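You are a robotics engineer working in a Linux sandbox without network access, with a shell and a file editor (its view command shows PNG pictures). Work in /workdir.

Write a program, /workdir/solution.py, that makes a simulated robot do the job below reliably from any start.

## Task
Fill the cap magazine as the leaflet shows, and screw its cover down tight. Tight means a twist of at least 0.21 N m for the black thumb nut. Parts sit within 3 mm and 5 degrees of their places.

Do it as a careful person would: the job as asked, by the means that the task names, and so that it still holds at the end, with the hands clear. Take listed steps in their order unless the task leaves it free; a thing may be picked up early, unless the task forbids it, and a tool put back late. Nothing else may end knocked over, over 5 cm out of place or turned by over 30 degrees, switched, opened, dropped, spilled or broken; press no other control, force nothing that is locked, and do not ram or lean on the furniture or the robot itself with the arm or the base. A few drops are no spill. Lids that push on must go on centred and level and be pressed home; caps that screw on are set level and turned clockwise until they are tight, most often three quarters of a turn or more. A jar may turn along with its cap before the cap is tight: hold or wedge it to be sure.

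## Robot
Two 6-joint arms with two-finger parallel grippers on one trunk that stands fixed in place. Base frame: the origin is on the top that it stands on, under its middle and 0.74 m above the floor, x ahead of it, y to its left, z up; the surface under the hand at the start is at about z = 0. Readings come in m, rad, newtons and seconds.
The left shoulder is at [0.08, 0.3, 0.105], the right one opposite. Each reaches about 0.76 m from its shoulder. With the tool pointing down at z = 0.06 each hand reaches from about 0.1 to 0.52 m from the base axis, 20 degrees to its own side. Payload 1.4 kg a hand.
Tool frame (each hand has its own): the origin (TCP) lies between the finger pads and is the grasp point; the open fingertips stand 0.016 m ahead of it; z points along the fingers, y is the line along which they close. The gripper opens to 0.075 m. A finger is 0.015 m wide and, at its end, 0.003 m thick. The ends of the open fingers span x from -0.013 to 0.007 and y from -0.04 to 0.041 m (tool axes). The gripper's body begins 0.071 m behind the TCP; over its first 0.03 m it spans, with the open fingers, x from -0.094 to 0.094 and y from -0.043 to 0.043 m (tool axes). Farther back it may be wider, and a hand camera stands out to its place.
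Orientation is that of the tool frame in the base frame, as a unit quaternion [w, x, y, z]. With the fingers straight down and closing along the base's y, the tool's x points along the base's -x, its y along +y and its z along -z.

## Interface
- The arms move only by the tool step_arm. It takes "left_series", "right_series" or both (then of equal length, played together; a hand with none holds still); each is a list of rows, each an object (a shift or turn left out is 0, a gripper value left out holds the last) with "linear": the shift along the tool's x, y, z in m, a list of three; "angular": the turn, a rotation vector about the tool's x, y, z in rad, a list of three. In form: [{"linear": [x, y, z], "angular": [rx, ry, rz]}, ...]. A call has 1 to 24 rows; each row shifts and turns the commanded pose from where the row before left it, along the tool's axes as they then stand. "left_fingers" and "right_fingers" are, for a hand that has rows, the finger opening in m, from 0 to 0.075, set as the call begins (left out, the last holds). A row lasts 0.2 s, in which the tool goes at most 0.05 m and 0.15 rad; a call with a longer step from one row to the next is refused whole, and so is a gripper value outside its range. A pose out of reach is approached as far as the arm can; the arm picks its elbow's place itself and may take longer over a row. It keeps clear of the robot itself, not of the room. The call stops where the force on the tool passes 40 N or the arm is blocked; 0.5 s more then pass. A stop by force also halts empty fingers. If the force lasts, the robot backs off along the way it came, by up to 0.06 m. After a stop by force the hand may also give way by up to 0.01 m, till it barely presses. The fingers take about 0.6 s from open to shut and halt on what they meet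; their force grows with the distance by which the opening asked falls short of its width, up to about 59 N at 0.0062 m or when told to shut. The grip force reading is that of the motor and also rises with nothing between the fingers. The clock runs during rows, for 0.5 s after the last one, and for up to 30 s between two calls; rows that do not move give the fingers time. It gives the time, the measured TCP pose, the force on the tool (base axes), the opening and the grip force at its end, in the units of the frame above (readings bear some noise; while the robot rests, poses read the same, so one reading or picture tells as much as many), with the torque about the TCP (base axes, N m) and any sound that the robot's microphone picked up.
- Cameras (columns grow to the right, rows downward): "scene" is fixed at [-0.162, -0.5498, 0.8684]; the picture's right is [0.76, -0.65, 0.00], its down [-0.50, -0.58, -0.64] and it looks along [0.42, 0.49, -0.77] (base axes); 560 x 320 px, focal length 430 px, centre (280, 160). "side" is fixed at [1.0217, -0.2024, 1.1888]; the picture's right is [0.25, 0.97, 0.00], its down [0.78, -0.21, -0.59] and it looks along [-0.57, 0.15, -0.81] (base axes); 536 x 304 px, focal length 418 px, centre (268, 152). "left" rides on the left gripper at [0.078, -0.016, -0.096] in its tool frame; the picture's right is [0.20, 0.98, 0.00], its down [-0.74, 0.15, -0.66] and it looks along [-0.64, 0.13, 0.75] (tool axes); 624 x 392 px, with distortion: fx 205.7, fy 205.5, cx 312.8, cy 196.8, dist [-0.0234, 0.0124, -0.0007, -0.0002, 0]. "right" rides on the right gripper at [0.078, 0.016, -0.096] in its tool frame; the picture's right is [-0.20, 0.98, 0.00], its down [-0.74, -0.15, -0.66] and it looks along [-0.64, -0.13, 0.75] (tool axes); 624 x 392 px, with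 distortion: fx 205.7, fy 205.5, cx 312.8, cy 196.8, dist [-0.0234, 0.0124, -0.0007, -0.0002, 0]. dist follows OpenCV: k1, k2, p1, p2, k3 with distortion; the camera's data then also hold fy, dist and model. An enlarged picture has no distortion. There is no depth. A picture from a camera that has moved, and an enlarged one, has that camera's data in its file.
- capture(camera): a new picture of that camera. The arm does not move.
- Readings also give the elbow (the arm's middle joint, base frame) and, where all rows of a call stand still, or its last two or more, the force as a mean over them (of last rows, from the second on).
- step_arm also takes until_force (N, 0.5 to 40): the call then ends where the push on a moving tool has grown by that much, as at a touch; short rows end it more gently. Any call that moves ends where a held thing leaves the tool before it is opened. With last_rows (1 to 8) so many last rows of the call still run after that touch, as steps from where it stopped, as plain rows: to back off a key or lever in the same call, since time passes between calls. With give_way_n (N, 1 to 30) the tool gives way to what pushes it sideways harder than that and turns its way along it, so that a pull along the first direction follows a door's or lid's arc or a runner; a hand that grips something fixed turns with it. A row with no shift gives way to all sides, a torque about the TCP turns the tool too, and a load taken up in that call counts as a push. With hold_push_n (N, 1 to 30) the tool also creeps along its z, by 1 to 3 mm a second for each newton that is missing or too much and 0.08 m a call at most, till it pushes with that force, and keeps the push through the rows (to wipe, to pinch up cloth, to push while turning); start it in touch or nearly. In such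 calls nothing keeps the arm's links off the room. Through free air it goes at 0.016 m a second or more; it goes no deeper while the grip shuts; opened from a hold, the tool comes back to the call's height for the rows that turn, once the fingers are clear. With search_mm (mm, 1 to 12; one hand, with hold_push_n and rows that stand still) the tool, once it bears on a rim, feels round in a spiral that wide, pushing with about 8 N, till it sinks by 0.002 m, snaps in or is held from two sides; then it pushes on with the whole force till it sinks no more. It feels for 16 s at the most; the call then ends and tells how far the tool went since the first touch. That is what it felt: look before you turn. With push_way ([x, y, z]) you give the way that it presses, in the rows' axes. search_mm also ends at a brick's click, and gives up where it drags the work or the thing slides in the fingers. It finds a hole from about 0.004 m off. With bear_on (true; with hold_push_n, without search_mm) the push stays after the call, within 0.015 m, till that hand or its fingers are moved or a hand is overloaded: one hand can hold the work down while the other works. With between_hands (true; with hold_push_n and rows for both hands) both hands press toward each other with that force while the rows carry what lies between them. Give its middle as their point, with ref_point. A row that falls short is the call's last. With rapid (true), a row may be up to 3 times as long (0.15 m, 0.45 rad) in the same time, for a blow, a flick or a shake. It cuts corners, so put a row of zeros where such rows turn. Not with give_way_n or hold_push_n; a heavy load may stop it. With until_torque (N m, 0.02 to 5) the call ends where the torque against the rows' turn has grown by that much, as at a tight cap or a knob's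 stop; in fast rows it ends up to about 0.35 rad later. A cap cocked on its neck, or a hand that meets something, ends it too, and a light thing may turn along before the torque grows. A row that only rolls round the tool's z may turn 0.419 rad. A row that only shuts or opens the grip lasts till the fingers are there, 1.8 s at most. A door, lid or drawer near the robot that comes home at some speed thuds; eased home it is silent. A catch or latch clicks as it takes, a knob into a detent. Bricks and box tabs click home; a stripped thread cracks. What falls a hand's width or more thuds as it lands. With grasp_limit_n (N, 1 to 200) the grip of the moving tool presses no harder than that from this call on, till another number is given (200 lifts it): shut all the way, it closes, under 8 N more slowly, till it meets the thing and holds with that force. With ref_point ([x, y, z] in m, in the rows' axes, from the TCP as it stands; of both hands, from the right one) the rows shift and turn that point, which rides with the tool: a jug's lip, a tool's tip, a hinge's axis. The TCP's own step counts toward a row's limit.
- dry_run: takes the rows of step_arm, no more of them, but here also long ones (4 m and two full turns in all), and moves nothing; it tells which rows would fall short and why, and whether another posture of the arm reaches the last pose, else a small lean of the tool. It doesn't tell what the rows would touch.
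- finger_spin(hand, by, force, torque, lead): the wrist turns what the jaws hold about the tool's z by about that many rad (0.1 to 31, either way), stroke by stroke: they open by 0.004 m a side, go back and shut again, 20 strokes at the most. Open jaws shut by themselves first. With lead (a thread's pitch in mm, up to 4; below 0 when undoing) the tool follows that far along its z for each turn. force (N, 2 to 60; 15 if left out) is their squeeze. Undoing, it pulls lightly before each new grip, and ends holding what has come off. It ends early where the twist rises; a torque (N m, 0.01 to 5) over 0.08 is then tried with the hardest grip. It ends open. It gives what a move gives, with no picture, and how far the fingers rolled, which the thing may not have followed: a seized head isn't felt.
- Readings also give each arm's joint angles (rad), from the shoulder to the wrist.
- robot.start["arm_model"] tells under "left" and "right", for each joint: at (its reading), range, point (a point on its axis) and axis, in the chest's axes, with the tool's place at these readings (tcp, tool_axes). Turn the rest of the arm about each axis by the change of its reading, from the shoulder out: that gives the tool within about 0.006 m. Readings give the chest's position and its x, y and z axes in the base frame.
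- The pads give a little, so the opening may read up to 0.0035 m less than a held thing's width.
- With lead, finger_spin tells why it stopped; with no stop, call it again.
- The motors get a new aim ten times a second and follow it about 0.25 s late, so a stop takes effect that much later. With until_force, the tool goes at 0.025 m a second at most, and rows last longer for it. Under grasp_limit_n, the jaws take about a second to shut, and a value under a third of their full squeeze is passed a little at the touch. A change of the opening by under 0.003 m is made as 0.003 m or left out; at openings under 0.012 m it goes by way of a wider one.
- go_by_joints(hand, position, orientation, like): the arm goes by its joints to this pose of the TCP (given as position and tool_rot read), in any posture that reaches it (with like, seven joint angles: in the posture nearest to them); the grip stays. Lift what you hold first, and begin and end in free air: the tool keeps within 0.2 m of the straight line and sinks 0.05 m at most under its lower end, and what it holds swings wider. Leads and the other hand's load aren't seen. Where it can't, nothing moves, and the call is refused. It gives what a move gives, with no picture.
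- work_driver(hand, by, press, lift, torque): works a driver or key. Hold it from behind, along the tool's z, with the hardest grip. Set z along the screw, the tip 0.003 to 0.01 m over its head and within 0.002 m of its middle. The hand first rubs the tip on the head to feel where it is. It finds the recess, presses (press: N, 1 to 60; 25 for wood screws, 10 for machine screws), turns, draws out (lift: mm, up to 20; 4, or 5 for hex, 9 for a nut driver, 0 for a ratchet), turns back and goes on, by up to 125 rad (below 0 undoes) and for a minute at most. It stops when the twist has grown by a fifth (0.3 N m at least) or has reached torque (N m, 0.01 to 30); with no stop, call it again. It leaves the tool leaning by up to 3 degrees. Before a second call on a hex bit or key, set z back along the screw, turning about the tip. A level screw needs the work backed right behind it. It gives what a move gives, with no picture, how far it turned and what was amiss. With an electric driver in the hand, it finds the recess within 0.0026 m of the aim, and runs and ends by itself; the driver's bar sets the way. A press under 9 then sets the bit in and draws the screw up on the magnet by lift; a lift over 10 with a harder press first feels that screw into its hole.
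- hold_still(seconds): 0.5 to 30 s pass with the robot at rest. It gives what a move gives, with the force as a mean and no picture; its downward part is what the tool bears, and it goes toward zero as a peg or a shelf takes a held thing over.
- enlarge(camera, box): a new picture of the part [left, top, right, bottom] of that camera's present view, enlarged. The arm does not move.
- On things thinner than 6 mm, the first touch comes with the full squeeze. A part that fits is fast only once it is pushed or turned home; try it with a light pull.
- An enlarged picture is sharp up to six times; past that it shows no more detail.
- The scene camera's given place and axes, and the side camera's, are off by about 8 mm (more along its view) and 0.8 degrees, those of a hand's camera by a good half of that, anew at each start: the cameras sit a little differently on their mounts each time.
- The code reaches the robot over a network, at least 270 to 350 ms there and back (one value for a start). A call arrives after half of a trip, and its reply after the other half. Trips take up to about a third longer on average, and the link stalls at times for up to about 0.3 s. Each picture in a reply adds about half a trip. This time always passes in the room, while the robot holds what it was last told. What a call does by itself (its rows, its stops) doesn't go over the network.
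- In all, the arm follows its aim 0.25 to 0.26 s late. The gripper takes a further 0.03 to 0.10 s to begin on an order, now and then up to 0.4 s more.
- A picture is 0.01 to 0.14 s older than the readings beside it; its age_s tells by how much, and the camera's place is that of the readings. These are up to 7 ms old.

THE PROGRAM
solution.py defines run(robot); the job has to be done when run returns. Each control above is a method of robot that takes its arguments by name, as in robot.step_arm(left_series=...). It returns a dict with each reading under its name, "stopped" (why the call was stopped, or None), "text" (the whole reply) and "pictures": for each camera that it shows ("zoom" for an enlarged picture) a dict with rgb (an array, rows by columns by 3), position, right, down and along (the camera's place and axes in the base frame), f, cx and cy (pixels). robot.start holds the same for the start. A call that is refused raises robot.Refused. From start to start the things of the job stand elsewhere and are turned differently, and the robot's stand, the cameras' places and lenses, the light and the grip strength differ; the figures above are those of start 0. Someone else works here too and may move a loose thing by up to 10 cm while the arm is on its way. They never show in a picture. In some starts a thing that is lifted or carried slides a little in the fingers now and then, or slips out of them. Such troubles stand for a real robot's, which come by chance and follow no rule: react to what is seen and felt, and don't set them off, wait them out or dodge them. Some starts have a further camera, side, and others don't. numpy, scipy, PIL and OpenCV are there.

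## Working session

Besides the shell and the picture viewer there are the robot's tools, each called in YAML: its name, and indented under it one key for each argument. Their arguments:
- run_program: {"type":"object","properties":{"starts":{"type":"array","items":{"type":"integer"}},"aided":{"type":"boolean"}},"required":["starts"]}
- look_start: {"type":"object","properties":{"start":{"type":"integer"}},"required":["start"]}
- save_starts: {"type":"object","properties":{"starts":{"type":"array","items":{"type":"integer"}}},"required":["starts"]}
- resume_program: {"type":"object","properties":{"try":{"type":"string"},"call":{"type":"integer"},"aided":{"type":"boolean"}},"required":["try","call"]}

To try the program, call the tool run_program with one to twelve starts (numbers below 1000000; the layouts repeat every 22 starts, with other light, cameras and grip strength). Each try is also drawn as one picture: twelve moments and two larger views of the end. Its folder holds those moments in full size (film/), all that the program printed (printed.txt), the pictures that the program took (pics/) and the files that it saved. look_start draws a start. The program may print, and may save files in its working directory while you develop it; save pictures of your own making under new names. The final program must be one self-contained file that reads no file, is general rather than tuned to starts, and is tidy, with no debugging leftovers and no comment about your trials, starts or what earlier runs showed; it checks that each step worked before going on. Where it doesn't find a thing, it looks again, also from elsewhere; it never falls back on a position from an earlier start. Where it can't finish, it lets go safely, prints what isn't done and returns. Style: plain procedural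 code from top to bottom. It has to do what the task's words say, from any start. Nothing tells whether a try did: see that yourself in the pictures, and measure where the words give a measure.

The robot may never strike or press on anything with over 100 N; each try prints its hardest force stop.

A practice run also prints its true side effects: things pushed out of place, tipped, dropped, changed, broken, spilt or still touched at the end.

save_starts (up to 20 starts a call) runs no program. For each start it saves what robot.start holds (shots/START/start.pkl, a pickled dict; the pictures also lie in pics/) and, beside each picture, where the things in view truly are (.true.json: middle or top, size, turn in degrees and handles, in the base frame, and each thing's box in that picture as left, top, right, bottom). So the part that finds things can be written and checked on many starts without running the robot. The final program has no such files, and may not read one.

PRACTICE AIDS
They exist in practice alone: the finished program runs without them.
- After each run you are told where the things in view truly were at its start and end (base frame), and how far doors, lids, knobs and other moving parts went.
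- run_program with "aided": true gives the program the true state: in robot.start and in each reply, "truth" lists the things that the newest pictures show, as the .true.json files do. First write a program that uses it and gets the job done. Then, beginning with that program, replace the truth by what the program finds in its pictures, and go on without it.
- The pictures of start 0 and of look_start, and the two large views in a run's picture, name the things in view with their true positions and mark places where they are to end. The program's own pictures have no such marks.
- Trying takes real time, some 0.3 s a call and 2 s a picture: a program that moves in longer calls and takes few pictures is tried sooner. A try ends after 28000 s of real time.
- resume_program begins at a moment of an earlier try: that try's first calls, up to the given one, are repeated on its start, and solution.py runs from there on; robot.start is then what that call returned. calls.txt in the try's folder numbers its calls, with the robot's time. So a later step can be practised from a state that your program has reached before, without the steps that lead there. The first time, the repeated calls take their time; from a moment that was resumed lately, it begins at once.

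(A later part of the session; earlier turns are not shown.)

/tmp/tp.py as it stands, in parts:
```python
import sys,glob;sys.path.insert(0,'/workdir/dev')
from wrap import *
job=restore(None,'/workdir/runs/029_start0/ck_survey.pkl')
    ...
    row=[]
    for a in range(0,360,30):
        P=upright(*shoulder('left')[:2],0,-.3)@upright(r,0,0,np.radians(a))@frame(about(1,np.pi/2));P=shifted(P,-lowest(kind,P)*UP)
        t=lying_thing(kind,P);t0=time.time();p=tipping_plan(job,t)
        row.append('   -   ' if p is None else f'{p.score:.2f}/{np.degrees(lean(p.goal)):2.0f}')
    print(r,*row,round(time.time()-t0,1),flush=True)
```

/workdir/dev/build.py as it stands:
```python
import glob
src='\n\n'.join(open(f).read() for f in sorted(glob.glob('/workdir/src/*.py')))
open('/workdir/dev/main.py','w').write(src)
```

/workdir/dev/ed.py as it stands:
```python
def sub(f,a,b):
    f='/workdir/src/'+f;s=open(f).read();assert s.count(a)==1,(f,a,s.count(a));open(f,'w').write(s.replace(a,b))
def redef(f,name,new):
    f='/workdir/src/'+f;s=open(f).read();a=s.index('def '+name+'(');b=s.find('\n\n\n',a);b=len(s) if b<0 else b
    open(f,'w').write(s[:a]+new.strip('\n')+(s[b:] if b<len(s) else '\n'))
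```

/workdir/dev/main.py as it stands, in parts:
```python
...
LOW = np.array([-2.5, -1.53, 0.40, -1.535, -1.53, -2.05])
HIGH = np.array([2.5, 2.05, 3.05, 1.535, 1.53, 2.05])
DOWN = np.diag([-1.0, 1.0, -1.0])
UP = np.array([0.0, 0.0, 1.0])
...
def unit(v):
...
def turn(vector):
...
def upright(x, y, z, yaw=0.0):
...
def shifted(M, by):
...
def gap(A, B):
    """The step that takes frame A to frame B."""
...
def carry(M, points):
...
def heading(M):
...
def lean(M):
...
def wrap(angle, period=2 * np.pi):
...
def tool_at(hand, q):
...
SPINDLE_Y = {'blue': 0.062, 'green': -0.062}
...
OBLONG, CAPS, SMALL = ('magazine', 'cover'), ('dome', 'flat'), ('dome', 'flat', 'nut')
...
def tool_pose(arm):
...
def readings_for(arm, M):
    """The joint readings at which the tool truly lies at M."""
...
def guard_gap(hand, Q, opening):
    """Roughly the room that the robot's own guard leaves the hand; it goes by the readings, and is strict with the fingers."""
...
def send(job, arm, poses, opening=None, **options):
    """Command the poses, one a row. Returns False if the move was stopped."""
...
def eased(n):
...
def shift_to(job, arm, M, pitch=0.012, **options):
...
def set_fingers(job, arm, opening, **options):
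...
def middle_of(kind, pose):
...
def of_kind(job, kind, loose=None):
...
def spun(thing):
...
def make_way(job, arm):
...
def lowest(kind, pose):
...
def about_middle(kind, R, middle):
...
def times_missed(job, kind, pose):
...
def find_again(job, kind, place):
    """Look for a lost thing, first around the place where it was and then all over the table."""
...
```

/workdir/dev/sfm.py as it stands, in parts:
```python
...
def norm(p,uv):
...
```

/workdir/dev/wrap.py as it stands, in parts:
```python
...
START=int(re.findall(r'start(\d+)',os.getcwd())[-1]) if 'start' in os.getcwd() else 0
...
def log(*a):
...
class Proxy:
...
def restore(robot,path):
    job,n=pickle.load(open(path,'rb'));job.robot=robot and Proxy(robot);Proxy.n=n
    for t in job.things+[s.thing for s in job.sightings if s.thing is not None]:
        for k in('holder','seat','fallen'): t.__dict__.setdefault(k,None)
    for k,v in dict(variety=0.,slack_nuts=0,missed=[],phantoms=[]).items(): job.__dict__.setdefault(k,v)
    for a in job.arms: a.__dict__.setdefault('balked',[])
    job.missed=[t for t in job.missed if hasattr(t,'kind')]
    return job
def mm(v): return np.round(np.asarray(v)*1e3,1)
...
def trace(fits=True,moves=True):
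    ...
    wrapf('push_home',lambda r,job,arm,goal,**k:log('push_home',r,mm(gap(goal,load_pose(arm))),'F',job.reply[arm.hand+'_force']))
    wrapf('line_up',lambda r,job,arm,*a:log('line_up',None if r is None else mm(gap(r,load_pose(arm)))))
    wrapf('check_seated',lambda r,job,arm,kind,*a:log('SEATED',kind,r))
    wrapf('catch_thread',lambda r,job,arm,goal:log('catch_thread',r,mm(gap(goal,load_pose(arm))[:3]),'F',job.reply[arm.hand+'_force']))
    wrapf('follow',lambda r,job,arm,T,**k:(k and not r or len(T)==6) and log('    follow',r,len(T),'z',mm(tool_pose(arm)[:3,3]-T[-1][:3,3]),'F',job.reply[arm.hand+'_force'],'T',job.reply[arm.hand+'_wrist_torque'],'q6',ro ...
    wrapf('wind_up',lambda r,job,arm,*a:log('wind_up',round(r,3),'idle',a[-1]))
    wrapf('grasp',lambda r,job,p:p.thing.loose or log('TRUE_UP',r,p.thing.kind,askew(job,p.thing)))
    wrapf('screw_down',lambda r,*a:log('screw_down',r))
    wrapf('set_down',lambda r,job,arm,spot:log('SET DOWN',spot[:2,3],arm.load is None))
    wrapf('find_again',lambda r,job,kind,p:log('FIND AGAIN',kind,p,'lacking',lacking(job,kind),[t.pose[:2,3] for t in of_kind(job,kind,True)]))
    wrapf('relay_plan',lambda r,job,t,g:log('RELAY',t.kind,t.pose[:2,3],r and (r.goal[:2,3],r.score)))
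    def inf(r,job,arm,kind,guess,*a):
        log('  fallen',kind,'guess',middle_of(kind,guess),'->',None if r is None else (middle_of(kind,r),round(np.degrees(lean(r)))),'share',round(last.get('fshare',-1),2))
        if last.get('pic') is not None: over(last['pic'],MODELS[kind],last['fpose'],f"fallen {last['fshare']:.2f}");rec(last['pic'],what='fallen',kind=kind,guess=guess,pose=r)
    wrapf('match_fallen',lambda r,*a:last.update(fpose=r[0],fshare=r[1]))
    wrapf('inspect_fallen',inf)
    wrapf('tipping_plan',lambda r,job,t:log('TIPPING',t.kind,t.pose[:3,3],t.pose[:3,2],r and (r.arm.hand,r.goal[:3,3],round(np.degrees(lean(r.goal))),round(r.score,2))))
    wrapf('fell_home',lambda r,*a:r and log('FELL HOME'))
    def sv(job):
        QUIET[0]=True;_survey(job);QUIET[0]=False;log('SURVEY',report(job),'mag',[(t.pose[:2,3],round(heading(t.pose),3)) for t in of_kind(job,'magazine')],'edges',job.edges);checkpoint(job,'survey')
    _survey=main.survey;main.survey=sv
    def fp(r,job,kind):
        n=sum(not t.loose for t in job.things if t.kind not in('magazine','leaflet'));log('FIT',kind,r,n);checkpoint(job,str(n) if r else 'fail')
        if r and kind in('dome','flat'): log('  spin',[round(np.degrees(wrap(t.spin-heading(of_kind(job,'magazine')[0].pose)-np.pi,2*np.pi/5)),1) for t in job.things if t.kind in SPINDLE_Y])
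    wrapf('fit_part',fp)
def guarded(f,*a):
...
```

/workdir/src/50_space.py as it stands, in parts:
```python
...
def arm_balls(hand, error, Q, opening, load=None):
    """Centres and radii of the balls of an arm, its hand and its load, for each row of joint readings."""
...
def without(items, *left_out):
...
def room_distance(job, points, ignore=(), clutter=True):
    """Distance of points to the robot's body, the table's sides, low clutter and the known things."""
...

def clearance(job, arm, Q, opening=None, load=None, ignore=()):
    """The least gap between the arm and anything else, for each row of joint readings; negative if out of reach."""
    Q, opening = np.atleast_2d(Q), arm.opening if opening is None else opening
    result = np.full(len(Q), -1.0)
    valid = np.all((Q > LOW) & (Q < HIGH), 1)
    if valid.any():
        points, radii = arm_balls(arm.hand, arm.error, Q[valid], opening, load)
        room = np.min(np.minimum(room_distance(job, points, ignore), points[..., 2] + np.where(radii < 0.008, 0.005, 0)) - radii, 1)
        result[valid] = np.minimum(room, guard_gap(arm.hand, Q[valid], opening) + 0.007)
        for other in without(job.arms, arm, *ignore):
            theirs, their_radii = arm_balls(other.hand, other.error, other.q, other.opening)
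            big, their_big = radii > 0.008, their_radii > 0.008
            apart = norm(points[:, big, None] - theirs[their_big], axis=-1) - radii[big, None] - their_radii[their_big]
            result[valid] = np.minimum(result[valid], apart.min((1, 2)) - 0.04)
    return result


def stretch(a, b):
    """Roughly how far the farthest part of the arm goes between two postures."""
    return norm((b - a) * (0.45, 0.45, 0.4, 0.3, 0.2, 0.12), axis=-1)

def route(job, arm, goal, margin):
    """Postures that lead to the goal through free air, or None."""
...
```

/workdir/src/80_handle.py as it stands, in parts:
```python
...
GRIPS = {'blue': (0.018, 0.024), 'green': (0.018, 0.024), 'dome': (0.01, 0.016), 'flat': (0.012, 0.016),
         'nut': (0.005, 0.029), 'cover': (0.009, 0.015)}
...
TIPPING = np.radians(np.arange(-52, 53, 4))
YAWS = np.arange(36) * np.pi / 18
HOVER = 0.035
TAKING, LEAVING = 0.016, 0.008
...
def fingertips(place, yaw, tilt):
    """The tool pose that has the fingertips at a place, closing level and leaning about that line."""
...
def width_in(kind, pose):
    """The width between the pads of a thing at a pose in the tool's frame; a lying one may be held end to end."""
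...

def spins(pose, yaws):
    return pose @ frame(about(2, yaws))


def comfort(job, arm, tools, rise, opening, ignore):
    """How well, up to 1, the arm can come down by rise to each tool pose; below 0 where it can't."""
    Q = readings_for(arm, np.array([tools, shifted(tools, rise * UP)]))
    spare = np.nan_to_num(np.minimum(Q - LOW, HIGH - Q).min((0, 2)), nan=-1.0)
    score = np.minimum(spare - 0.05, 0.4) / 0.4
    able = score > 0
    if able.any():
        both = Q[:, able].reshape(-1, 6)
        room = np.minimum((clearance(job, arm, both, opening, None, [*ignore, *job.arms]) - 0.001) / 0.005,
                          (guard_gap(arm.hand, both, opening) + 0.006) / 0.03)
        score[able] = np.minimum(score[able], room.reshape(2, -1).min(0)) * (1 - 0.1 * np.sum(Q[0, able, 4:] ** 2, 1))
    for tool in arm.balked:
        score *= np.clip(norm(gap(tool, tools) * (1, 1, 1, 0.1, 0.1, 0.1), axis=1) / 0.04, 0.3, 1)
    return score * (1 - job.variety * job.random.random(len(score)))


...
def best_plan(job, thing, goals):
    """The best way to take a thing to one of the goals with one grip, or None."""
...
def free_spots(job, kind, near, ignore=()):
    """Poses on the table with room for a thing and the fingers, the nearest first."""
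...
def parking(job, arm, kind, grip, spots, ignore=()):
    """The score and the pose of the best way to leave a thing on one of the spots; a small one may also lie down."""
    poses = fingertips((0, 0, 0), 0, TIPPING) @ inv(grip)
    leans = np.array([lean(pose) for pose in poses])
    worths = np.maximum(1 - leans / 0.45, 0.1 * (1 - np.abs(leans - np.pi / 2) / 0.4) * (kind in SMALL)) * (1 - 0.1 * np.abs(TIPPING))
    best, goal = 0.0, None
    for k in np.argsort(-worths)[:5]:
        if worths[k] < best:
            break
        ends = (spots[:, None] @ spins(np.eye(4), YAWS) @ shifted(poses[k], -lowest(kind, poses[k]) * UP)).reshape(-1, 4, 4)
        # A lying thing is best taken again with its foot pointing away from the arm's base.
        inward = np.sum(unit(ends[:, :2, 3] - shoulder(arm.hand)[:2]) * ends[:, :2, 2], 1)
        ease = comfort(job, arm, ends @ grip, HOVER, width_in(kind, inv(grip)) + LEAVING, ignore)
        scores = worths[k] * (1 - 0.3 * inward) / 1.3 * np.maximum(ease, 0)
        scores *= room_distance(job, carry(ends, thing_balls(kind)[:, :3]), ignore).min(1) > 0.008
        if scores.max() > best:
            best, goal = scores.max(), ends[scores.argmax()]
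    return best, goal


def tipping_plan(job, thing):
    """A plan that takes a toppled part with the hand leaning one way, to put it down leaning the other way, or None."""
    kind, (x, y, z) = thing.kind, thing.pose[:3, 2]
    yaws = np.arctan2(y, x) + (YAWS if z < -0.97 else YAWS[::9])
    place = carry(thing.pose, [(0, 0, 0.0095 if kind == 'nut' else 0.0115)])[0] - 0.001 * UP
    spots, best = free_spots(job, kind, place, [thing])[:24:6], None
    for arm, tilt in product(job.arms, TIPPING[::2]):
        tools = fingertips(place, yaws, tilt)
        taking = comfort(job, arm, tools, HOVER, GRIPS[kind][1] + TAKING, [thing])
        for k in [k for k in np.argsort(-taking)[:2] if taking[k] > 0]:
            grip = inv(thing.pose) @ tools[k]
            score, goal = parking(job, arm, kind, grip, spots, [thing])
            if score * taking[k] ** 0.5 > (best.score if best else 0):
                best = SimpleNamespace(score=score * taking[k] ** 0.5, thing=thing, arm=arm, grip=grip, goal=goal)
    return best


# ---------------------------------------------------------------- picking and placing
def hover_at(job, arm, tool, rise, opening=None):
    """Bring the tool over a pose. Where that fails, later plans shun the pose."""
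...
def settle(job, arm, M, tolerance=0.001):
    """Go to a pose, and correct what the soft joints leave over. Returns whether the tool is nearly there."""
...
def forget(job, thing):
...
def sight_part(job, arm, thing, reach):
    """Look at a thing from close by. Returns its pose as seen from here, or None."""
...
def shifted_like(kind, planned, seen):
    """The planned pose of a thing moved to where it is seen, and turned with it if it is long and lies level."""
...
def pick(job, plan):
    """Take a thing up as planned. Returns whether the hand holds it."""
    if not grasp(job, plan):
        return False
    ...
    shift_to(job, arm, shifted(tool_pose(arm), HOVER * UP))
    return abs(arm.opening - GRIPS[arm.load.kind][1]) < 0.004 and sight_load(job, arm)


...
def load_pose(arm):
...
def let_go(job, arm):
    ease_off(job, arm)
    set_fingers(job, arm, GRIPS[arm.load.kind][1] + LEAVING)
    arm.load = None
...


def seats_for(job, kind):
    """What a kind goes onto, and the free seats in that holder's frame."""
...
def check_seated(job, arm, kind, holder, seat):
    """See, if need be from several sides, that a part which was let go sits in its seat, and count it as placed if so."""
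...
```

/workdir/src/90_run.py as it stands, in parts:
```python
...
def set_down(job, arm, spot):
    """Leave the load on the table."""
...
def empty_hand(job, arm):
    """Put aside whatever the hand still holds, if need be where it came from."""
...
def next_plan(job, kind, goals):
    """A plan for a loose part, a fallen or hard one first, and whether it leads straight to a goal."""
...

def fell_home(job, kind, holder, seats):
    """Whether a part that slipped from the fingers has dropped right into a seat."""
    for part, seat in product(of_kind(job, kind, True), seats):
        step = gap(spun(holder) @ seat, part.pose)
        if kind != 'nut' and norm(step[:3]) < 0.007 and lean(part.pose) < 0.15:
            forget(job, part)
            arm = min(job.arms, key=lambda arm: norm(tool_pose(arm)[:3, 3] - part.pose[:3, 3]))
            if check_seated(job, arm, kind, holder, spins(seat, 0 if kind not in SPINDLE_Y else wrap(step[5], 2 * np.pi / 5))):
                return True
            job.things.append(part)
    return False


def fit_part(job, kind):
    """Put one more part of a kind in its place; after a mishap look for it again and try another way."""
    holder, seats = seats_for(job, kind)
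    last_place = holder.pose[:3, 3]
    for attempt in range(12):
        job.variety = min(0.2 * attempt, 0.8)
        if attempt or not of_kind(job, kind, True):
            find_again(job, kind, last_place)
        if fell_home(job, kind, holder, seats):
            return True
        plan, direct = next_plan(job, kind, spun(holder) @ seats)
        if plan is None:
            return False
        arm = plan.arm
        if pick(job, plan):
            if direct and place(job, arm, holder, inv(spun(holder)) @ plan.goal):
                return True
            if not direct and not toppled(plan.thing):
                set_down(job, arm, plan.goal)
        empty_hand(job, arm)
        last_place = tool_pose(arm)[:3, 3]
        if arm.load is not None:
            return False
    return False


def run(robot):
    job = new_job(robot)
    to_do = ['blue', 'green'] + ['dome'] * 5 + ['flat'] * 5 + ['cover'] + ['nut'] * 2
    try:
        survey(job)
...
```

```bash
cd /workdir && cat > /tmp/e3.py <<'EOF'
import sys;sys.path.insert(0,'/workdir/dev')
from ed import *
sub('80_handle.py','''def spins(pose, yaws):''','''def clamped(kind, pose):
    """A pose in the tool's frame after the shutting pads have centred the thing and turned it square to them."""
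    square = unit(pose[:3, 2] * ((0, 1, 0) if abs(pose[1, 2]) > 0.7 else (1, 0, 1)))
    return about_middle(kind, turn(np.cross(pose[:3, 2], square)) @ pose[:3, :3], middle_of(kind, pose) * (1, 0, 1))


def spins(pose, yaws):''')
sub('80_handle.py','''        scores = worths[k] * (1 - 0.3 * inward) / 1.3 * np.maximum(ease, 0)''','''        scores = worths[k] * np.clip(0.5 - 0.5 * inward, 0.05, 1) * np.maximum(ease, 0)''')
redef('80_handle.py','tipping_plan','''def tipping_plan(job, thing):
    """A plan that takes a toppled part so that it can be put down upright, or else lying more handily, or None."""
    kind, (x, y, z) = thing.kind, thing.pose[:3, 2]
    place = carry(thing.pose, [(0, 0, 0.0095 if kind == 'nut' else 0.0115)])[0]
    place[2] = max(place[2] - 0.005, lowest(kind, thing.pose) + 0.003)
    spots, best = free_spots(job, kind, place, [thing])[:24:6], None
    for arm, tilt, way in product(job.arms, TIPPING[::2], (0, np.pi / 2)):
        skews = YAWS if z < -0.97 else YAWS[[0, 18, 2, 16, 20, 34]]
        tools = fingertips(place + 0.006 * np.sin(abs(tilt)) * UP, np.arctan2(y, x) + way + skews, tilt)
        taking = comfort(job, arm, tools, HOVER, width_in(kind, inv(tools[0]) @ thing.pose) + TAKING, [thing])
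        taking *= 1 - 2.5 * np.abs(tools[:, :3, 1] @ thing.pose[:3, 2] if way == 0 else tools[:, :3, 0] @ thing.pose[:3, 2])
        for k in [k for k in np.argsort(-taking)[:2] if taking[k] > 0]:
            score = parking(job, arm, kind, inv(clamped(kind, inv(tools[k]) @ thing.pose)), spots, [thing])[0] * taking[k] ** 0.5
            if score > (best.score if best else 0):
                best = SimpleNamespace(score=score, thing=thing, arm=arm, grip=inv(thing.pose) @ tools[k], goal=None)
    return best
''')
sub('80_handle.py','''        taking *= 1 - 2.5 * np.abs(tools[:, :3, 1] @ thing.pose[:3, 2] if way == 0 else tools[:, :3, 0] @ thing.pose[:3, 2])
''','''        taking *= 1 - np.abs(np.sin(2 * skews)) * (z > -0.97)
''')
redef('80_handle.py','grasp','''def give_up(job, thing):
    """Drop what is known of a thing, so that it is looked for afresh."""
    job.missed.append(thing)
    forget(job, thing)


def grasp(job, plan):
    """Come down on a thing as planned, looking twice, and shut the fingers. Returns whether it got that far."""
    arm, thing, kind = plan.arm, plan.thing, plan.thing.kind
    pose = planned = spun(thing)
    make_way(job, arm)
    if not hover_at(job, arm, planned @ plan.grip, HOVER, width_in(kind, inv(plan.grip)) + TAKING):
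        return False
    for reach, rise in ((0.012, 0.02), (0.005, 0.0)):
        seen = sight_part(job, arm, thing, reach)
        # A thing that was missed here before and then found again from elsewhere is merely hidden from this side.
        if seen is None and thing.loose and rise > 0 and not times_missed(job, kind, planned):
            give_up(job, thing)
            return False
        if seen is not None and seen[:3, 2] @ planned[:3, 2] < 0.9:
            return False
        pose = pose if seen is None else shifted_like(kind, planned, seen)
        if not settle(job, arm, shifted(pose @ plan.grip, rise * UP)) and rise == 0:
            arm.balked.append(pose @ plan.grip)
            shift_to(job, arm, shifted(tool_pose(arm), HOVER * UP))
            return False
    set_fingers(job, arm, 0.0)
    if arm.opening < 0.004 and seen is None:
        job.missed.append(thing)
    arm.load = SimpleNamespace(kind=kind, pose=clamped(kind, inv(tool_pose(arm)) @ pose), origin=upright(*pose[:2, 3], 0, heading(pose)))
    return True
''')
sub('80_handle.py','abs(arm.opening - GRIPS[arm.load.kind][1]) < 0.004','abs(arm.opening - width_in(arm.load.kind, arm.load.pose)) < 0.004')
sub('80_handle.py','set_fingers(job, arm, GRIPS[arm.load.kind][1] + LEAVING)','set_fingers(job, arm, width_in(arm.load.kind, arm.load.pose) + LEAVING)')
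redef('90_run.py','fell_home','''def fell_home(job, kind, holder, seats):
    """Whether a part that slipped from the fingers has dropped right into a seat."""
    near, tilted = (0.015, 0.6) if kind in CAPS else (0.007, 0.15)
    for part, seat in product(of_kind(job, kind, True), seats):
        goal = spun(holder) @ seat
        if kind != 'nut' and norm(middle_of(kind, goal) - middle_of(kind, part.pose)) < near and lean(part.pose) < tilted:
            forget(job, part)
            arm = min(job.arms, key=lambda arm: norm(tool_pose(arm)[:3, 3] - part.pose[:3, 3]))
            if check_seated(job, arm, kind, holder, spins(seat, wrap(gap(goal, part.pose)[5], 2 * np.pi / 5) * (kind in SPINDLE_Y))):
                return True
            job.things.append(part)
    return False
''')
redef('90_run.py','fit_part','''def fit_part(job, kind):
    """Put one more part of a kind in its place; after a mishap look for it again and try another way."""
    holder, seats = seats_for(job, kind)
    last_place = holder.pose[:3, 3]
    for attempt in range(16):
        job.variety = min(0.15 * attempt, 0.6)
        if attempt or not of_kind(job, kind, True):
            find_again(job, kind, last_place)
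        if not of_kind(job, kind, True):
            return False
        if fell_home(job, kind, holder, seats):
            return True
        plan, direct = next_plan(job, kind, spun(holder) @ seats)
        if plan is None:
            for part in of_kind(job, kind, True):
                give_up(job, part)
                last_place = part.pose[:3, 3]
            continue
        arm = plan.arm
        if pick(job, plan):
            if direct and place(job, arm, holder, inv(spun(holder)) @ plan.goal):
                return True
            if not direct and plan.goal is not None:
                set_down(job, arm, plan.goal)
        empty_hand(job, arm)
        last_place = tool_pose(arm)[:3, 3]
        if arm.load is not None:
            return False
    return False
''')
sub('../dev/wrap.py',"r and (r.arm.hand,r.goal[:3,3],round(np.degrees(lean(r.goal))),round(r.score,2))","r and (r.arm.hand,round(np.degrees(np.pi-lean(t.pose@r.grip))),round(r.grip[2,1],2),round(r.score,2))")
sub('../dev/wrap.py',"log('SET DOWN',spot[:2,3],arm.load is None)","log('SET DOWN',spot[:2,3],round(np.degrees(lean(spot))),arm.load is None)")
sub('../dev/wrap.py',",phantoms=[]","")
EOF
python3 /tmp/e3.py && python3 dev/build.py && sed -i "s|f'{p.score:.2f}/{np.degrees(lean(p.goal)):2.0f}'|f'{p.score:.2f}/{np.degrees(np.pi-lean(P@p.grip)):2.0f}/{p.grip[2,1]:4.1f}'|; s/range(0,360,30)/range(0,181,30)/" /tmp/tp.py && OMP_NUM_THREADS=1 timeout 550 python3 /tmp/tp.py dome; OMP_NUM_THREADS=1 timeout 250 python3 /tmp/tp.py nut
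```

```text
0.17 0.08/ 4/-1.0 0.08/ 4/ 1.0 0.13/36/ 0.0 0.21/44/ 0.0 0.25/44/ 0.0 0.09/44/-0.3 0.07/12/-1.0 1.5
0.24 0.08/12/ 1.0 0.08/ 4/ 1.0 0.09/ 4/ 1.0 0.26/44/ 0.0 0.31/44/ 0.0 0.27/44/-0.0 0.21/44/-0.0 1.6
0.31 0.08/ 4/ 1.0 0.08/ 4/ 1.0 0.08/ 4/ 1.0 0.27/44/ 0.0 0.33/44/ 0.0 0.33/44/-0.0 0.31/44/-0.0 1.5
0.38 0.06/ 4/ 1.0 0.08/12/ 1.0 0.08/12/ 1.0 0.20/44/-0.3 0.32/44/ 0.0 0.32/44/-0.0 0.34/44/-0.0 1.3
0.45 0.03/44/-0.9 0.08/28/ 1.0 0.08/20/ 1.0 0.20/44/-0.3 0.29/44/-0.0 0.32/44/-0.0 0.32/44/-0.0 1.4
0.17 0.07/12/ 1.0 0.08/ 4/ 1.0 0.11/36/ 0.0 0.15/44/ 0.0 0.28/44/ 0.0 0.14/44/-0.3 0.07/12/-1.0 1.5
0.24 0.08/ 4/-1.0 0.08/ 4/ 1.0 0.08/ 4/ 1.0 0.23/44/ 0.0 0.35/44/ 0.0 0.28/44/-0.0 0.20/44/-0.0 1.5
0.31 0.07/ 4/ 1.0 0.08/ 4/ 1.0 0.08/ 4/ 1.0 0.24/44/ 0.0 0.34/44/ 0.0 0.34/44/-0.0 0.32/44/-0.0 1.5
0.38 0.06/ 4/ 1.0 0.08/20/ 1.0 0.07/12/ 1.0 0.21/44/-0.3 0.30/44/ 0.0 0.32/44/-0.0 0.32/44/-0.0 1.4
0.45 0.03/44/-0.9 0.08/28/ 1.0 0.07/20/ 1.0 0.20/44/-0.3 0.29/44/-0.0 0.32/44/-0.0 0.32/44/-0.0 1.2
```

```bash
cd /workdir && cat > /tmp/e4.py <<'EOF'
import sys;sys.path.insert(0,'/workdir/dev')
from ed import *
sub('80_handle.py','''        taking *= 1 - np.abs(np.sin(2 * skews)) * (z > -0.97)
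''','''        taking *= (1 - np.abs(np.sin(2 * skews)) * (z > -0.97)) * (1 - 0.4 * way)
''')
EOF
grep -n "taking \*=" src/80_handle.py; grep -q "0.4 \* way" src/80_handle.py || python3 /tmp/e4.py; python3 dev/build.py && cat > /tmp/p12.py <<'EOF'
import sys,glob;sys.path.insert(0,'/workdir/dev')
from wrap import *
for ck,kind,near in (('030_start34/ck_2.pkl','dome',(.126,.279)),('029_start12/ck_2.pkl','dome',(.126,.279)),('030_start38/ck_7.pkl','flat',(.364,.098)),('029_start16/ck_7.pkl','flat',(.364,.098))):
    job=restore(None,'/workdir/runs/'+ck)
    t=min(of_kind(job,kind,True),key=lambda t:norm(t.pose[:2,3]-near));holder,seats=seats_for(job,kind)
    for i in range(4):
        t0=time.time();p=best_plan(job,t,spun(holder)@seats)
        if p is None: print(ck,t.pose[:2,3],None);break
        tool=spun(t)@p.grip;Q=readings_for(p.arm,np.array([tool,shifted(tool,HOVER*UP)]))
        print(ck,t.pose[:2,3],p.arm.hand,round(p.score,2),round(np.degrees(np.pi-lean(p.grip))),Q[0],mm(guard_gap(p.arm.hand,Q,.032)),round(time.time()-t0,1))
        p.arm.balked.append(tool)
EOF
OMP_NUM_THREADS=1 timeout 550 python3 /tmp/p12.py
```

```text
141:        taking *= 1 - np.abs(np.sin(2 * skews)) * (z > -0.97)
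030_start34/ck_2.pkl [0.126 0.279] left 0.09 44 [-0.098  0.333  2.311  1.264 -0.071  0.049] [-2.4 -1.7] 0.3
030_start34/ck_2.pkl [0.126 0.279] left 0.05 44 [-0.098  0.333  2.311  1.264 -0.071  0.049] [-2.4 -1.7] 0.3
030_start34/ck_2.pkl [0.126 0.279] left 0.03 44 [-0.219  0.34   2.301  1.269 -0.035  0.009] [-3.  -4.1] 0.4
030_start34/ck_2.pkl [0.126 0.279] left 0.03 36 [ 0.014  0.176  2.375  1.213 -0.096  0.11 ] [-2.6 -1.9] 0.3
029_start12/ck_2.pkl [0.126 0.279] left 0.09 44 [-0.095  0.335  2.312  1.261 -0.072  0.048] [-2.3 -1.7] 0.3
029_start12/ck_2.pkl [0.126 0.279] left 0.05 44 [-0.095  0.335  2.312  1.261 -0.072  0.048] [-2.3 -1.7] 0.3
029_start12/ck_2.pkl [0.126 0.279] left 0.03 44 [-0.216  0.341  2.302  1.266 -0.035  0.009] [-2.9 -4.1] 0.3
029_start12/ck_2.pkl [0.126 0.279] left 0.03 36 [ 0.017  0.177  2.377  1.209 -0.097  0.109] [-2.6 -1.9] 0.3
030_start38/ck_7.pkl [0.364 0.098] left 0.21 0 [-0.544  0.556  1.489  1.055 -0.004  0.572] [83.1 82.7] 0.3
030_start38/ck_7.pkl [0.364 0.098] left 0.11 0 [-0.544  0.556  1.489  1.055 -0.004  0.572] [83.1 82.7] 0.4
030_start38/ck_7.pkl [0.364 0.098] left 0.06 0 [-0.544  0.556  1.489  1.055 -0.004  0.572] [83.1 82.7] 0.4
030_start38/ck_7.pkl [0.364 0.098] left 0.04 8 [-0.49   0.656  1.36   1.197 -0.087  0.687] [85.  84.5] 0.4
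029_start16/ck_7.pkl [0.365 0.097] left 0.08 8 [-0.514  0.686  1.306  1.231 -0.07   0.545] [85.7 85.2] 0.3
029_start16/ck_7.pkl [0.365 0.097] left 0.04 8 [-0.514  0.686  1.306  1.231 -0.07   0.545] [85.7 85.2] 0.3
029_start16/ck_7.pkl [0.365 0.097] left 0.02 8 [-0.514  0.686  1.306  1.231 -0.07   0.545] [85.7 85.2] 0.3
029_start16/ck_7.pkl [0.365 0.097] left 0.01 8 [-0.514  0.686  1.306  1.231 -0.07   0.545] [85.7 85.2] 0.3
```

```bash
cd /workdir && cat > /tmp/e5.py <<'EOF'
import sys;sys.path.insert(0,'/workdir/dev')
from ed import *
redef('50_space.py','clearance','''def clearance(job, arm, Q, opening=None, load=None, ignore=()):
    """The least gap between the arm and anything else, for each row of joint readings; negative if out of reach."""
    Q, opening = np.atleast_2d(Q), arm.opening if opening is None else opening
    result = np.full(len(Q), -1.0)
    valid = np.all((Q > LOW) & (Q < HIGH), 1)
    if not valid.any():
        return result
    points, radii = arm_balls(arm.hand, arm.error, Q[valid], opening, load)
    gaps = [np.min(np.minimum(room_distance(job, points, ignore), points[..., 2] + np.where(radii < 0.008, 0.005, 0)) - radii, 1)]
    for other in without(job.arms, *ignore):
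        if other is arm:
            gaps.append(guard_gap(arm.hand, Q[valid], opening) + 0.007)
        else:
            theirs, their_radii = arm_balls(other.hand, other.error, other.q, other.opening)
            big, their_big = radii > 0.008, their_radii > 0.008
            apart = norm(points[:, big, None] - theirs[their_big], axis=-1) - radii[big, None] - their_radii[their_big]
            gaps.append(apart.min((1, 2)) - 0.04)
    result[valid] = np.min(gaps, 0)
    return result
''')
sub('80_handle.py','''(guard_gap(arm.hand, both, opening) + 0.006) / 0.03)''','''np.interp(guard_gap(arm.hand, both, opening), (-0.016, -0.005, 0.024), (0, 0.04, 1)))''')
EOF
python3 /tmp/e5.py; python3 dev/build.py; OMP_NUM_THREADS=1 timeout 550 python3 /tmp/p12.py | head -4
cat > dev/drops.py <<'EOF'
import sys;sys.path.insert(0,'/workdir/dev')
import wrap;wrap.trace(moves=False)
from wrap import *
rng=np.random.default_rng(START);_travel=main.travel;count=[0]
def travel(job,arm,goal,*a,**k):
    if arm.load is None or hasattr(arm.load,'tried') or count[0]>=4: return _travel(job,arm,goal,*a,**k)
    arm.load.tried=True
    corners=route(job,arm,goal,0.015)
    if corners is None or rng.random()>(.2 if arm.load.kind in CAPS else .45) or lean(load_pose(arm))>.3: return _travel(job,arm,goal,*a,**k)
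    Q=np.vstack([a+np.outer(eased(int(max(stretch(a,b)/.025,norm(b-a)/.08))+2),b-a) for a,b in zip(corners,corners[1:])]);poses=list(tool_at(arm.hand,Q))
    send(job,arm,poses[:1+int(rng.random()**1.5*len(poses))]);count[0]+=1
    log('INJECT False',arm.load.kind,load_pose(arm)[:3,3]);set_fingers(job,arm,arm.opening+.015);set_fingers(job,arm,0.)
    return False
if 1000<=START<2000: main.travel=travel
def run(robot):
  guarded(main.run,Proxy(robot))
EOF
cp dev/drops.py solution.py; cat dev/sum.sh
```

```text
030_start34/ck_2.pkl [0.126 0.279] left 0.09 44 [-0.098  0.333  2.311  1.264 -0.071  0.049] [-2.4 -1.7] 0.5
030_start34/ck_2.pkl [0.126 0.279] left 0.09 16 [ 0.158 -0.299  2.568  1.132 -0.098  0.333] [-10.1  -9.4] 0.5
030_start34/ck_2.pkl [0.126 0.279] left 0.07 29 [-0.002  0.025  2.441  1.175 -0.087  0.134] [-8.1 -4.6] 0.5
030_start34/ck_2.pkl [0.126 0.279] left 0.05 16 [ 0.158 -0.299  2.568  1.132 -0.098  0.333] [-10.1  -9.4] 0.5
# usage: sum.sh RUN "starts" [width] [lines]
for s in $2; do d=/workdir/runs/$1_start$s; [ -f $d/out.txt ] || continue; echo "== $s $(tail -1 $d/out.txt | cut -c1-40) | $(grep SURVEY $d/out.txt | sed 's/SURVEY.*|//;s/mag .*//') twist $(grep wind_up $d/out.txt | awk '{printf $4" "}')"; grep -E "SOUND|CRASH|Error|False|FAILED|press|RELAY|FIND|None|TRUE_UP|STOP|TIPPING|FELL|SET DOWN" $d/out.txt | grep -vE "torque grew|follow False|it sank|fallen .*None" | sed 's/np.float64//g;s/array//g;s/  */ /g'| cut -c1-${3:-130} | head -${4:-12}; done 2>&1 | head -90
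```

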